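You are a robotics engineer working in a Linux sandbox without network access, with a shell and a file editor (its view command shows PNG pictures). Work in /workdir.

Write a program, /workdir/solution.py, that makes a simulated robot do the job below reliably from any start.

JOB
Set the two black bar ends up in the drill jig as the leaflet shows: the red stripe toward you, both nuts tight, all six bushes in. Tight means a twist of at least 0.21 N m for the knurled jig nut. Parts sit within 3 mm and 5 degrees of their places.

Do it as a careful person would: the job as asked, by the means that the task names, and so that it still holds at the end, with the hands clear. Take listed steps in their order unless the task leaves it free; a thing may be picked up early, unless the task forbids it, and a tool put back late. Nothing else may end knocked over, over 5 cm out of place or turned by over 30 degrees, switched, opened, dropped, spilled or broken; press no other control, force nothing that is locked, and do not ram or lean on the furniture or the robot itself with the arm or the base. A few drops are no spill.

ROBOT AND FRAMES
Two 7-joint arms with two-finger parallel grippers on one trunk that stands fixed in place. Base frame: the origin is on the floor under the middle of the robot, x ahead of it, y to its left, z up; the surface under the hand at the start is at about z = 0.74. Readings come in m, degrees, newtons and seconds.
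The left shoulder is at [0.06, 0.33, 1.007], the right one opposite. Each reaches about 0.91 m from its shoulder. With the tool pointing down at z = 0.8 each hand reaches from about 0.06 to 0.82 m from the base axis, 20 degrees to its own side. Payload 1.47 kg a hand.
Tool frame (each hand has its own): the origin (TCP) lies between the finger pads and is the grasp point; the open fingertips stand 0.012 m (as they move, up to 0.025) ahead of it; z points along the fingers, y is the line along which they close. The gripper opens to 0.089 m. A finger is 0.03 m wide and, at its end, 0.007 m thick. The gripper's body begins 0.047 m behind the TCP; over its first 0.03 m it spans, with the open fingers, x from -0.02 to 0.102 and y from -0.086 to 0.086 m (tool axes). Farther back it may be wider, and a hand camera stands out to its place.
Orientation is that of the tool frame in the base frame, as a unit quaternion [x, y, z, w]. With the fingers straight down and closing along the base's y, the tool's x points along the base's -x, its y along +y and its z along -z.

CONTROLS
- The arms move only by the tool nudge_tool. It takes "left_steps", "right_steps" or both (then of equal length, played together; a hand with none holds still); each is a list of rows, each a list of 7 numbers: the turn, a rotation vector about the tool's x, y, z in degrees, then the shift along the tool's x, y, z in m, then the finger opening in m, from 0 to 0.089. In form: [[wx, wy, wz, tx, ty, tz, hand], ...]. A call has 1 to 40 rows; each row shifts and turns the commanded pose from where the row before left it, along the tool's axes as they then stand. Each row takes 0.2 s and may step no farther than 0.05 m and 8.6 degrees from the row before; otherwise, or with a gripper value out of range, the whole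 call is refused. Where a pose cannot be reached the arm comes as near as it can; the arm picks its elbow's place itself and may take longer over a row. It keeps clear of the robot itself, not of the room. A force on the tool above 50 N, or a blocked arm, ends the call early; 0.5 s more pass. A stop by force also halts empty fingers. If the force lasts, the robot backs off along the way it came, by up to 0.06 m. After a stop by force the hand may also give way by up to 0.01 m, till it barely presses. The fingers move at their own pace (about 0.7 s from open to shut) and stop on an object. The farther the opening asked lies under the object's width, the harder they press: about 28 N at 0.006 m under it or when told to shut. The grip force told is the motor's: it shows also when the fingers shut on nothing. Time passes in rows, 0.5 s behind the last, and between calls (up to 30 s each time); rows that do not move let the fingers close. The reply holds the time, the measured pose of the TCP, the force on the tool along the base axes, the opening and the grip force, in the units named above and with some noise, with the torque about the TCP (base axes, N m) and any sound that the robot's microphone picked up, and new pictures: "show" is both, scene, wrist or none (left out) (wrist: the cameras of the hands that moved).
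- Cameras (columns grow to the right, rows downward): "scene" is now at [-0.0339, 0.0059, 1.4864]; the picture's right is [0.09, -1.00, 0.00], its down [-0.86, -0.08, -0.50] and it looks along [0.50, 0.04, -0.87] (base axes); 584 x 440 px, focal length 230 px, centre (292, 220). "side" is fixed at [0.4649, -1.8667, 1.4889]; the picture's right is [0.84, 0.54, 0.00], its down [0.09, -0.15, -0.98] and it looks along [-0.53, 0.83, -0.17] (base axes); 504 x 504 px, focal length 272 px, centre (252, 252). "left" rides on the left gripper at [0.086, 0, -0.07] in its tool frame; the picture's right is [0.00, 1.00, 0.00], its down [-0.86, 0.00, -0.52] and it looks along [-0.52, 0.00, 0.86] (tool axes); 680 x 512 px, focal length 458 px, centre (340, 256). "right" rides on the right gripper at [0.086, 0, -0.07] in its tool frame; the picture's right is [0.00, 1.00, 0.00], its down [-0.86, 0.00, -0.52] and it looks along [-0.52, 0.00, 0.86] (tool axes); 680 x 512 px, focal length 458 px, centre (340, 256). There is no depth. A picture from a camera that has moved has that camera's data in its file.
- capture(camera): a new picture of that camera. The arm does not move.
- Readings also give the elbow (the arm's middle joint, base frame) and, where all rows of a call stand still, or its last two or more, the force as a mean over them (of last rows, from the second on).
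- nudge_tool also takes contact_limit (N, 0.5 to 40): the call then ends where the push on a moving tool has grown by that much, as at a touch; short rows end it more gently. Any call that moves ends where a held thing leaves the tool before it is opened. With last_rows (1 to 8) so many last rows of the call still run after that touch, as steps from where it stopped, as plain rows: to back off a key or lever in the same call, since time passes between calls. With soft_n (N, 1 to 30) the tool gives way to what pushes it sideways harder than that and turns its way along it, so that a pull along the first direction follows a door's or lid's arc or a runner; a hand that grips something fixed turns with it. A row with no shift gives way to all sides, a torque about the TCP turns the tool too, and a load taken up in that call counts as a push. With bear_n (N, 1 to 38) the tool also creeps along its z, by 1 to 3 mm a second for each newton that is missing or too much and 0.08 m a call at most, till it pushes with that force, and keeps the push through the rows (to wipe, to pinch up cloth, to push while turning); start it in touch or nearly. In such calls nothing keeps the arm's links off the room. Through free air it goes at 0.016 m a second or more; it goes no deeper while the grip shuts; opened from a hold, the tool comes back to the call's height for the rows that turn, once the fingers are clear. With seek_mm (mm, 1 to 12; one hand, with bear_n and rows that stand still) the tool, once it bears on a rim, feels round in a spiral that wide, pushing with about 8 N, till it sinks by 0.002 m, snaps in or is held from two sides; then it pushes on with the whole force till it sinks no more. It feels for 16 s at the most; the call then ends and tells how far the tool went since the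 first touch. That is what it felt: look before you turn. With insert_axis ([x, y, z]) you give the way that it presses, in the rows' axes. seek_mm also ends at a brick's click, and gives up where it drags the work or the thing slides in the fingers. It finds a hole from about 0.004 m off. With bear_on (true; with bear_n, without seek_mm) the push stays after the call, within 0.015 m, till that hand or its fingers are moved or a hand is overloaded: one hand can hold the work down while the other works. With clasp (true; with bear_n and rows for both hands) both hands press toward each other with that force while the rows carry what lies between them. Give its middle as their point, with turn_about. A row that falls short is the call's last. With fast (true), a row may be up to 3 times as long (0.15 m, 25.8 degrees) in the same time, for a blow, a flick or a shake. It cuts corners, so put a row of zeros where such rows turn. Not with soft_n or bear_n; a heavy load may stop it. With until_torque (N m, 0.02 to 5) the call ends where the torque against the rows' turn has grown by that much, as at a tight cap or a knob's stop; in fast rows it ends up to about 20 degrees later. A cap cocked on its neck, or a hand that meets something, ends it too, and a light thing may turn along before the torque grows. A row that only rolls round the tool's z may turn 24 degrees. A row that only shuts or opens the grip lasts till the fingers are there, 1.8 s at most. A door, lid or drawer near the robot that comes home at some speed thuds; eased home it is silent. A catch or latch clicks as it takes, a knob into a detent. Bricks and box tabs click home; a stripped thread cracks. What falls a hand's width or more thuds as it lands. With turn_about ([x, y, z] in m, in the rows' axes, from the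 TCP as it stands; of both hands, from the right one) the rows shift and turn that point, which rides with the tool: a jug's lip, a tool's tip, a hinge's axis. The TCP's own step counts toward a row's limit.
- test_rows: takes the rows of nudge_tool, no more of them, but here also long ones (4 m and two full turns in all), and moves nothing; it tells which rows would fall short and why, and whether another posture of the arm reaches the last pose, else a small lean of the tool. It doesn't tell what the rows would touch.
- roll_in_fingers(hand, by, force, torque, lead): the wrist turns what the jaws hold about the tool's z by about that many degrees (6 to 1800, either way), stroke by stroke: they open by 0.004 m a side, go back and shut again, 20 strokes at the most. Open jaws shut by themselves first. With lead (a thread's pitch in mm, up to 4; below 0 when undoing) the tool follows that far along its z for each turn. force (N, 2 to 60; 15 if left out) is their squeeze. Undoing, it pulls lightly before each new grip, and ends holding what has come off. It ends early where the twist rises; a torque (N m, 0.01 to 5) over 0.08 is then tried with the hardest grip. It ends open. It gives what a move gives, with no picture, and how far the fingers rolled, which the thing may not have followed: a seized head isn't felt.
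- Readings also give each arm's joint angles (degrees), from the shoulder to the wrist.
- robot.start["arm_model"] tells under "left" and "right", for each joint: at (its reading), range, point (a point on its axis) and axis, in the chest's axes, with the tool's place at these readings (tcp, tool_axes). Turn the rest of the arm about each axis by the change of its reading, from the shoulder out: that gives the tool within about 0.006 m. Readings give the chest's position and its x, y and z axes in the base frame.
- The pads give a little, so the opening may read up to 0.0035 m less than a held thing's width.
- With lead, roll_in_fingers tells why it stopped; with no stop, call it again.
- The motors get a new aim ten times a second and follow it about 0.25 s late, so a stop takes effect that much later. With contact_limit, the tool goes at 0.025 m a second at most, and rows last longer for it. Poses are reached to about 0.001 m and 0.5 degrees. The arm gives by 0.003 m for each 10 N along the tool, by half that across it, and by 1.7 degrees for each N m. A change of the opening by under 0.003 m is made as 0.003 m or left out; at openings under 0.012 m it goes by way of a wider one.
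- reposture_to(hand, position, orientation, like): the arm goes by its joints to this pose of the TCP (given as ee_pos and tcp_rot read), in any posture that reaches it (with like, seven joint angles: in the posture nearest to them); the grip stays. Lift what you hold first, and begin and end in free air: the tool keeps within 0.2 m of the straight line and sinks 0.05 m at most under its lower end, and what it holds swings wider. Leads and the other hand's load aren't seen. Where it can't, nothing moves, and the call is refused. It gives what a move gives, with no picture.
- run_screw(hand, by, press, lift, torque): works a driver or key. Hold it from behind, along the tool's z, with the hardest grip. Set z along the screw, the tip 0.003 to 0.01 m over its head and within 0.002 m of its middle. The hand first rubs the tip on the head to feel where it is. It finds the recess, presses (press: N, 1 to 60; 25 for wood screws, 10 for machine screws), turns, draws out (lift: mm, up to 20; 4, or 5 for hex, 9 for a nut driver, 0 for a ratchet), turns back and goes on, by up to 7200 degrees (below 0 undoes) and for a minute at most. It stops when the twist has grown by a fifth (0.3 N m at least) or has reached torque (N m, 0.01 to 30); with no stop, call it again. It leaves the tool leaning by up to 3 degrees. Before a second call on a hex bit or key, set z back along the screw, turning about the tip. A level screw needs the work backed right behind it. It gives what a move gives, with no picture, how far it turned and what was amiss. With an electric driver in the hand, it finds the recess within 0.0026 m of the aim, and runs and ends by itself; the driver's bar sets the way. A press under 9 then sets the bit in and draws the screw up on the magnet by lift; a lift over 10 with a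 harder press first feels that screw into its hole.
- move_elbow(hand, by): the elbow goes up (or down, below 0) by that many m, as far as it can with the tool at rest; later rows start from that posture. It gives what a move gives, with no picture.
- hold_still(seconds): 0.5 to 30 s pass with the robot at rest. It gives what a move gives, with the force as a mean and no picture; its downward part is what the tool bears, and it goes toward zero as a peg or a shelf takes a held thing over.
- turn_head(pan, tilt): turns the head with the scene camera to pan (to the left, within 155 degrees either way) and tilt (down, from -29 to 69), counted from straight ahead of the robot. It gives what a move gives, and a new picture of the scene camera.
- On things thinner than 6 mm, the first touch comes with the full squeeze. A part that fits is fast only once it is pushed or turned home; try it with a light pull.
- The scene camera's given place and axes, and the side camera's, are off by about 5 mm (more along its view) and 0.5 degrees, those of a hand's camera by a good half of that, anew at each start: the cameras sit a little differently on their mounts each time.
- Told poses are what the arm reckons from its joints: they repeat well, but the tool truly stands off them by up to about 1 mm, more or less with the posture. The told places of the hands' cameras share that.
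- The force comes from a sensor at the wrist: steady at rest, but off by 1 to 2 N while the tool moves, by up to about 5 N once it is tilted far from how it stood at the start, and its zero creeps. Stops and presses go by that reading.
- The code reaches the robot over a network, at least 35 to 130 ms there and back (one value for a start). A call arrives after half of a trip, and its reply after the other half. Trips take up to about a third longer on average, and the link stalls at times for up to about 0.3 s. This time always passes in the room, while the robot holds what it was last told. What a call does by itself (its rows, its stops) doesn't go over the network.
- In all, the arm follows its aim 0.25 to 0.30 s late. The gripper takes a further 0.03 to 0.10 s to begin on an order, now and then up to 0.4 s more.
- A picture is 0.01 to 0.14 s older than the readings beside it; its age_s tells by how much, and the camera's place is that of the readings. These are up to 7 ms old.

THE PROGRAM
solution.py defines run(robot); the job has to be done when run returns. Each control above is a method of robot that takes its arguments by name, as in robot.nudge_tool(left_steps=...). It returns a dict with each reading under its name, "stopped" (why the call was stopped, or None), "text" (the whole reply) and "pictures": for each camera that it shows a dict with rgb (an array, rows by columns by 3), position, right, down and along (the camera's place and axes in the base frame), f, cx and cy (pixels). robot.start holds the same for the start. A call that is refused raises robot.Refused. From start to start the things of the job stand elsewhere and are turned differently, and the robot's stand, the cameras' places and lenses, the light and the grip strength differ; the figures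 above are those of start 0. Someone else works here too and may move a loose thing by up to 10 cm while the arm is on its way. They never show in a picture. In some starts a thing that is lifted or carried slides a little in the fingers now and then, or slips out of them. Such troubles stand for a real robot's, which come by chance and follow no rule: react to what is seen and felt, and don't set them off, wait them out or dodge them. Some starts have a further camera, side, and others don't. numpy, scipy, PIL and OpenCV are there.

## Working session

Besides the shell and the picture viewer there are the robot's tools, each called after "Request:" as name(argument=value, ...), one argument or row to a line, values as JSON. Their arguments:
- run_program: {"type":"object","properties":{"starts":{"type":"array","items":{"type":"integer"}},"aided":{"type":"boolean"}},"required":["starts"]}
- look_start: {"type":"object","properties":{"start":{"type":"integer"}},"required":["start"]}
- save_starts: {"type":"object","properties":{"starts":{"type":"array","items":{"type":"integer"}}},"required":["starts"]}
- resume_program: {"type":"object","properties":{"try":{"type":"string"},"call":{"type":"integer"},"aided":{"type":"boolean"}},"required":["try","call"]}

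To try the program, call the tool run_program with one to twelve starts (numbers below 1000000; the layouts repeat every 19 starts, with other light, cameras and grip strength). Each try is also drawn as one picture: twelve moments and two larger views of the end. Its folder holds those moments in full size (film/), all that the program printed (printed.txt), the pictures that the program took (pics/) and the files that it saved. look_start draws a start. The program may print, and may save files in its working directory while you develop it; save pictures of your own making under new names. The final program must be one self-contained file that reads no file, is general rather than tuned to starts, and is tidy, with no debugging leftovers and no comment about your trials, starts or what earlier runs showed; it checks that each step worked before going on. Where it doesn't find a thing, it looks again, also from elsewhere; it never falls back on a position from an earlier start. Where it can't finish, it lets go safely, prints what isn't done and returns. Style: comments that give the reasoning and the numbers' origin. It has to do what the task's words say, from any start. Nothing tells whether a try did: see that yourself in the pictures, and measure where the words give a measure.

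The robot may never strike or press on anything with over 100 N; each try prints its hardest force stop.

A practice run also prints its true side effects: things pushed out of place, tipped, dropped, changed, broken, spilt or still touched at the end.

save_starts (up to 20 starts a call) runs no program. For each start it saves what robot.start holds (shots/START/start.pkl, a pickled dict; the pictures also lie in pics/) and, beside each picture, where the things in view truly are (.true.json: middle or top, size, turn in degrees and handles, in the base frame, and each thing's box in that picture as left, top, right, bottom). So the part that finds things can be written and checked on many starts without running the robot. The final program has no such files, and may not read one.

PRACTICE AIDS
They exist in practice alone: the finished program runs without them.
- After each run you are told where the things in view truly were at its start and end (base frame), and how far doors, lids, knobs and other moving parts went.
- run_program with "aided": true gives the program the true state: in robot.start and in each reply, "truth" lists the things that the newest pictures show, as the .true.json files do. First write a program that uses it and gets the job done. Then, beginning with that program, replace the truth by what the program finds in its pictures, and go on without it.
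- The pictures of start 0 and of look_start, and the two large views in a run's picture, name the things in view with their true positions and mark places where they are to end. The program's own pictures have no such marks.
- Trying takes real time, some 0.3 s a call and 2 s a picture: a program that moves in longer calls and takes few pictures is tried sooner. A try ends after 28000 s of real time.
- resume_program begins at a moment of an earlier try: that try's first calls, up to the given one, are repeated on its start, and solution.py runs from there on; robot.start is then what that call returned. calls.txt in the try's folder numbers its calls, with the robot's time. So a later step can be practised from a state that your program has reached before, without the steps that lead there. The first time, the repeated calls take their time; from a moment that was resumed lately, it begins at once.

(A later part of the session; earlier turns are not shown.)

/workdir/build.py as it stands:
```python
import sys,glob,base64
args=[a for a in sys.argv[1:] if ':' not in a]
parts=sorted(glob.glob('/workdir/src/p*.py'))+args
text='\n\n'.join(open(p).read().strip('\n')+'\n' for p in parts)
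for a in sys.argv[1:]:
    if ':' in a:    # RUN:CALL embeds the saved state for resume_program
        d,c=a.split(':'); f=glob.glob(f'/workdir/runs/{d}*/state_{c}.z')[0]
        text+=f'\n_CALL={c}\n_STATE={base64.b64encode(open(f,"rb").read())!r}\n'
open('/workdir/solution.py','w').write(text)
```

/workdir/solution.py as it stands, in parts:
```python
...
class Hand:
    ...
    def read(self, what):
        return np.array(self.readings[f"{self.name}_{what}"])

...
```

Request:
run_program(
  starts=[58,62,69,49,53],
)

```text
start 58: the program ran to its end; ended at 4372 s after 1586 calls; force stops 0; side effects: none; picture: runs/024_start58/film.png
truly, at the start (base frame, m): jig bridge plate middle [0.339, 0.088, 0.746], turned -87.0 degrees; jig spigot middle [0.266, 0.274, 0.77], turned -96.0 degrees; jig saddle middle [0.571, 0.064, 0.754], turned -120.0 degrees; black bar end middle [0.491, 0.427, 0.763], turned 20.0 degrees; jig sleeve middle [0.374, 0.349, 0.757], turned 151.0 degrees; thick washer middle [0.271, 0.329, 0.772], turned -96.0 degrees; large drill bush middle [0.253, 0.145, 0.762], turned -96.0 degrees; jig spigot middle [0.237, -0.024, 0.77], turned -96.0 degrees; jig saddle middle [0.331, -0.108, 0.754], turned 63.0 degrees; black bar end middle [0.478, -0.093, 0.763], turned 2.0 degrees; jig sleeve middle [0.458, -0.011, 0.757], turned -145.0 degrees; thick washer middle [0.231, -0.079, 0.772], turned -96.0 degrees; large drill bush middle [0.249, 0.105, 0.762], turned -96.0 degrees; knurled jig nut middle [0.365, 0.284, 0.748], turned -74.0 degrees; knurled jig nut middle [0.302, -0.189, 0.748], turned 82.0 degrees; jig parts block middle [0.251, 0.125, 0.757], turned -96.0 degrees
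truly, at the end (base frame, m): jig bridge plate middle [0.472, 0.111, 0.801], turned -90.0 degrees; jig spigot middle [0.42, 0.145, 0.768], turned -165.0 degrees; jig saddle middle [0.472, 0.145, 0.766], turned -90.0 degrees; black bar end middle [0.475, 0.145, 0.794], turned 0.0 degrees; jig sleeve middle [0.472, 0.192, 0.777], turned -153.0 degrees; thick washer middle [0.472, 0.192, 0.809], turned 120.0 degrees; large drill bush middle [0.454, 0.145, 0.807], turned -135.0 degrees; middle drill bush middle [0.473, 0.146, 0.807], turned -45.0 degrees; small drill bush middle [0.491, 0.076, 0.807], turned 139.0 degrees; jig spigot middle [0.42, 0.075, 0.768], turned 112.0 degrees; jig saddle middle [0.472, 0.075, 0.766], turned 90.0 degrees; black bar end middle [0.476, 0.075, 0.794], turned 0.0 degrees; jig sleeve middle [0.472, 0.028, 0.777], turned -119.0 degrees; thick washer middle [0.472, 0.028, 0.809], turned -68.0 degrees; large drill bush middle [0.455, 0.075, 0.807], turned 136.0 degrees; middle drill bush middle [0.473, 0.076, 0.807], turned -45.0 degrees
Trying to put in the right spigot: the spigot has left the fingers.
Trying to put in the left saddle: the saddle has left the fingers.
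Trying to put in the right saddle: test: set down.
Trying to put in the bridge plate: test: slid.
Trying to put in the bridge plate: the bridge plate was hemmed in, and has been dragged out.
Trying to put in the bridge plate: the bridge plate has left the fingers.
Trying to put in the left washer: test: set down.
Trying to put in the left washer: the washer was hemmed in, and has been dragged out.
Trying to put in the right washer: test: set down.
Trying to put in the right washer: the washer was hemmed in, and has been dragged out.
Trying to put in the left small bush: test: set down.
Trying to put in the left small bush: no hand can take the small bush.
Trying to put in the left small bush: the small bush isn't where it was.
Trying to put in the left small bush: no hand can take the small bush.
Trying to put in the left small bush: no hand can take the small bush.
Trying to put in the left small bush: no hand can take the small bush.
Trying to put in the left small bush: the small bush isn't where it was.
Trying to put in the right small bush: none is to be seen.
Trying to put in the right small bush: test: set down.
Trying to put in the right large bush: test: set down.

start 62: the program ran to its end; ended at 2084 s after 829 calls; force stops 0; side effects: none; picture: runs/024_start62/film.png
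truly, at the start (base frame, m): jig bridge plate middle [0.341, 0.123, 0.746], turned -92.0 degrees; jig saddle middle [0.327, -0.016, 0.754], turned -9.0 degrees; black bar end middle [0.376, 0.368, 0.763], turned -65.0 degrees; jig sleeve middle [0.472, 0.208, 0.757], turned 116.0 degrees; jig spigot middle [0.248, -0.11, 0.77], turned -93.0 degrees; jig saddle middle [0.595, 0.02, 0.754], turned -57.0 degrees; black bar end middle [0.492, -0.163, 0.763], turned -142.0 degrees; jig sleeve middle [0.291, -0.229, 0.757], turned 84.0 degrees; knurled jig nut middle [0.504, 0.294, 0.748], turned 97.0 degrees; knurled jig nut middle [0.341, -0.076, 0.748], turned 113.0 degrees; wooden spindle middle [0.34, -0.29, 0.776], turned -90.0 degrees; jig parts block middle [0.255, 0.04, 0.757], turned -93.0 degrees; stripped bar end middle [0.486, -0.284, 0.761], turned -180.0 degrees; jig leaflet middle [0.746, 0.09, 0.873], turned -87.0 degrees; wooden spindle middle [0.34, -0.355, 0.776], turned -90.0 degrees; masking cap middle [0.265, -0.314, 0.748], turned -90.0 degrees
truly, at the end (base frame, m): jig bridge plate middle [0.472, 0.06, 0.801], turned -90.0 degrees; jig spigot middle [0.42, 0.095, 0.768], turned -104.0 degrees; jig saddle middle [0.472, 0.025, 0.766], turned 90.0 degrees; black bar end middle [0.476, 0.095, 0.794], turned 0.0 degrees; jig sleeve middle [0.472, 0.142, 0.777], turned 153.0 degrees; thick washer middle [0.472, 0.142, 0.809], turned -120.0 degrees; large drill bush middle [0.455, 0.095, 0.807], turned -141.0 degrees; middle drill bush middle [0.473, 0.095, 0.807], turned -45.0 degrees; small drill bush middle [0.491, 0.094, 0.807], turned -135.0 degrees; jig spigot middle [0.42, 0.025, 0.768], turned -90.0 degrees; jig saddle middle [0.472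, 0.095, 0.766], turned -90.0 degrees; black bar end middle [0.476, 0.025, 0.794], turned -1.0 degrees; jig sleeve middle [0.472, -0.022, 0.777], turned 165.0 degrees; thick washer middle [0.472, -0.022, 0.809], turned -105.0 degrees; large drill bush middle [0.454, 0.025, 0.807], turned -135.0 degrees; middle drill bush middle [0.472, 0.025, 0.807], turned -62.0 degrees
Trying to put in the right saddle: the saddle isn't where it was.
Trying to put in the right nut: test: set down.
Trying to put in the right middle bush: test: set down.
Trying to put in the right middle bush: no hand can take the middle bush.
Trying to put in the right middle bush: the middle bush isn't where it was.

start 69: the program ran to its end; ended at 2700 s after 1104 calls; force stops 0; side effects: none; picture: runs/024_start69/film.png
truly, at the start (base frame, m): jig bridge plate middle [0.379, 0.159, 0.746], turned -96.0 degrees; jig saddle middle [0.444, 0.308, 0.754], turned -89.0 degrees; black bar end middle [0.393, 0.447, 0.763], turned -113.0 degrees; jig sleeve middle [0.602, 0.155, 0.757], turned -104.0 degrees; jig saddle middle [0.509, 0.002, 0.754], turned -42.0 degrees; black bar end middle [0.539, -0.077, 0.763], turned 164.0 degrees; jig sleeve middle [0.614, 0.079, 0.757], turned -156.0 degrees; knurled jig nut middle [0.577, 0.339, 0.748], turned -176.0 degrees; knurled jig nut middle [0.383, 0.02, 0.748], turned 79.0 degrees; wooden spindle middle [0.39, -0.19, 0.776], turned -90.0 degrees; stripped bar end middle [0.536, -0.184, 0.761], turned -180.0 degrees; wooden spindle middle [0.39, -0.255, 0.776], turned -90.0 degrees; stripped bar end middle [0.536, -0.25, 0.761], turned -180.0 degrees; jig parts block middle [0.299, 0.183, 0.757], turned -91.0 degrees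; jig leaflet middle [0.787, 0.075, 0.873], turned -86.0 degrees
truly, at the end (base frame, m): jig bridge plate middle [0.522, 0.16, 0.801], turned -90.0 degrees; jig spigot middle [0.47, 0.195, 0.768], turned -167.0 degrees; jig saddle middle [0.522, 0.195, 0.766], turned -90.0 degrees; black bar end middle [0.526, 0.195, 0.794], turned 0.0 degrees; thick washer middle [0.522, 0.242, 0.809], turned -120.0 degrees; large drill bush middle [0.504, 0.195, 0.807], turned 140.0 degrees; middle drill bush middle [0.523, 0.195, 0.807], turned -45.0 degrees; jig spigot middle [0.47, 0.125, 0.768], turned -60.0 degrees; jig saddle middle [0.522, 0.125, 0.766], turned -90.0 degrees; black bar end middle [0.526, 0.125, 0.794], turned 0.0 degrees; jig sleeve middle [0.522, 0.078, 0.777], turned -151.0 degrees; thick washer middle [0.522, 0.078, 0.809], turned -60.0 degrees; large drill bush middle [0.504, 0.125, 0.807], turned 55.0 degrees; middle drill bush middle [0.521, 0.126, 0.807], turned 40.0 degrees; small drill bush middle [0.54, 0.125, 0.807], turned -45.0 degrees; knurled jig nut middle [0.522, 0.242, 0.82], turned -135.0 degrees
Trying to put in the right saddle: the fingers met something beside the saddle.
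Trying to put in the right sleeve: test: set down.
Trying to put in the bridge plate: test: slid.
Trying to put in the bridge plate: the bridge plate was hemmed in, and has been dragged out.
Trying to put in the left nut: test: set down.
Trying to put in the left small bush: test: set down.
Trying to put in the right middle bush: the middle bush has left the fingers.
Trying to put in the right middle bush: no hand can take the middle bush.
Trying to put in the left large bush: test: set down.
Trying to put in the right large bush: test: set down.
Trying to put in the right large bush: the large bush has left the fingers.

start 49: the program ran to its end; ended at 1998 s after 830 calls; force stops 0; side effects: none; picture: runs/024_start49/film.png
truly, at the start (base frame, m): jig bridge plate middle [0.421, 0.103, 0.746], turned -93.0 degrees; jig saddle middle [0.537, 0.214, 0.754], turned 46.0 degrees; black bar end middle [0.486, 0.318, 0.763], turned 164.0 degrees; jig sleeve middle [0.648, 0.199, 0.757], turned -133.0 degrees; large drill bush middle [0.337, 0.122, 0.762], turned -90.0 degrees; middle drill bush middle [0.337, 0.162, 0.762], turned -90.0 degrees; jig spigot middle [0.338, -0.048, 0.77], turned -90.0 degrees; jig saddle middle [0.68, 0.089, 0.754], turned -119.0 degrees; black bar end middle [0.521, -0.222, 0.763], turned -177.0 degrees; jig sleeve middle [0.665, -0.018, 0.757], turned -149.0 degrees; thick washer middle [0.338, -0.103, 0.772], turned -90.0 degrees; large drill bush middle [0.337, 0.082, 0.762], turned -90.0 degrees; middle drill bush middle [0.337, 0.042, 0.762], turned -90.0 degrees; small drill bush middle [0.337, 0.002, 0.762], turned -90.0 degrees; knurled jig nut middle [0.526, -0.094, 0.748], turned 112.0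 degrees; knurled jig nut middle [0.409, -0.157, 0.748], turned -96.0 degrees
truly, at the end (base frame, m): jig bridge plate middle [0.572, 0.06, 0.801], turned -90.0 degrees; jig spigot middle [0.52, 0.095, 0.768], turned -135.0 degrees; jig saddle middle [0.572, 0.026, 0.766], turned 90.0 degrees; black bar end middle [0.576, 0.095, 0.794], turned 0.0 degrees; thick washer middle [0.572, 0.142, 0.809], turned -120.0 degrees; large drill bush middle [0.554, 0.025, 0.807], turned -46.0 degrees; middle drill bush middle [0.572, 0.095, 0.807], turned -135.0 degrees; small drill bush middle [0.59, 0.096, 0.807], turned -45.0 degrees; jig spigot middle [0.52, 0.026, 0.768], turned -60.0 degrees; jig saddle middle [0.572, 0.095, 0.766], turned -90.0 degrees; black bar end middle [0.576, 0.026, 0.794], turned 0.0 degrees; jig sleeve middle [0.572, -0.021, 0.777], turned -175.0 degrees; thick washer middle [0.572, -0.022, 0.809], turned -72.0 degrees; large drill bush middle [0.554, 0.096, 0.807], turned 125.0 degrees; middle drill bush middle [0.572, 0.025, 0.807], turned 140.0 degrees; small drill bush middle [0.59, 0.026, 0.807], turned -45.0 degrees
Trying to put in the left saddle: test: set down.
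Trying to put in the bridge plate: test: slid.
Trying to put in the right middle bush: test: set down.
Trying to put in the left large bush: test: set down.
Trying to put in the left large bush: the large bush isn't where it was.

start 53: the program ran to its end; ended at 3184 s after 1096 calls; force stops 0; side effects: none; picture: runs/024_start53/film.png
truly, at the start (base frame, m): jig bridge plate middle [0.447, 0.073, 0.746], turned -91.0 degrees; jig saddle middle [0.53, 0.268, 0.754], turned 102.0 degrees; black bar end middle [0.552, 0.347, 0.763], turned -170.0 degrees; jig sleeve middle [0.687, 0.128, 0.757], turned -57.0 degrees; large drill bush middle [0.346, 0.114, 0.762], turned -92.0 degrees; middle drill bush middle [0.347, 0.154, 0.762], turned -92.0 degrees; jig spigot middle [0.341, -0.055, 0.77], turned -92.0 degrees; jig saddle middle [0.379, -0.221, 0.754], turned -2.0 degrees; black bar end middle [0.476, -0.151, 0.763], turned 7.0 degrees; jig sleeve middle [0.443, -0.095, 0.757], turned 27.0 degrees; thick washer middle [0.339, -0.11, 0.772], turned -92.0 degrees; large drill bush middle [0.344, 0.074, 0.762], turned -92.0 degrees; middle drill bush middle [0.343, 0.034, 0.762], turned -92.0 degrees; small drill bush middle [0.342, -0.006, 0.762], turned -92.0 degrees; knurled jig nut middle [0.67, 0.0, 0.748], turned 155.0 degrees; knurled jig nut middle [0.629, -0.202, 0.748], turned 80.0 degrees
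truly, at the end (base frame, m): jig bridge plate middle [0.572, 0.06, 0.801], turned -90.0 degrees; jig spigot middle [0.52, 0.095, 0.768], turned -166.0 degrees; jig saddle middle [0.572, 0.095, 0.766], turned 90.0 degrees; black bar end middle [0.576, 0.095, 0.794], turned 0.0 degrees; thick washer middle [0.572, 0.142, 0.809], turned -150.0 degrees; large drill bush middle [0.345, 0.114, 0.762], turned -92.0 degrees; middle drill bush middle [0.572, 0.096, 0.807], turned -45.0 degrees; small drill bush middle [0.59, 0.096, 0.807], turned -136.0 degrees; jig spigot middle [0.52, 0.025, 0.768], turned -60.0 degrees; jig saddle middle [0.572, 0.025, 0.766], turned 90.0 degrees; black bar end middle [0.576, 0.025, 0.794], turned 0.0 degrees; jig sleeve middle [0.572, -0.022, 0.777], turned 57.0 degrees; thick washer middle [0.572, -0.022, 0.809], turned -77.0 degrees; large drill bush middle [0.344, 0.074, 0.762], turned -92.0 degrees; middle drill bush middle [0.628, 0.047, 0.751], turned 37.0 degrees; small drill bush middle [0.59, 0.025, 0.807], turned 56.0 degrees
Trying to put in the left bar end: the bar end isn't where it was.
Trying to put in the left bar end: the bar end isn't where it was.
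Trying to put in the left bar end: the bar end isn't where it was.
Trying to put in the left bar end: the bar end isn't where it was.
Trying to put in the bridge plate: test: slid.
Trying to put in the bridge plate: the bridge plate was hemmed in, and has been dragged out.
Trying to put in the left nut: the hand can't bring the nut there.
Trying to put in the left nut: the nut isn't where it was.
Trying to put in the right small bush: test: set down.
Trying to put in the right middle bush: test: set down.
Trying to put in the right middle bush: no hand can take the middle bush.
Trying to put in the right middle bush: no hand can take the middle bush.
Trying to put in the right middle bush: no hand can take the middle bush.
Trying to put in the right middle bush: no hand can take the middle bush.
Trying to put in the right middle bush: no hand can take the middle bush.
Trying to put in the right middle bush: no hand can take the middle bush.
Trying to put in the right middle bush: no hand can take the middle bush.
Trying to put in the right middle bush: no hand can take the middle bush.
Trying to put in the right middle bush: no hand can take the middle bush.
Giving up, since there is no way to put in the right middle bush.  Not done: put in the right middle bush; put in the left large bush; put in the right large bush.
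```

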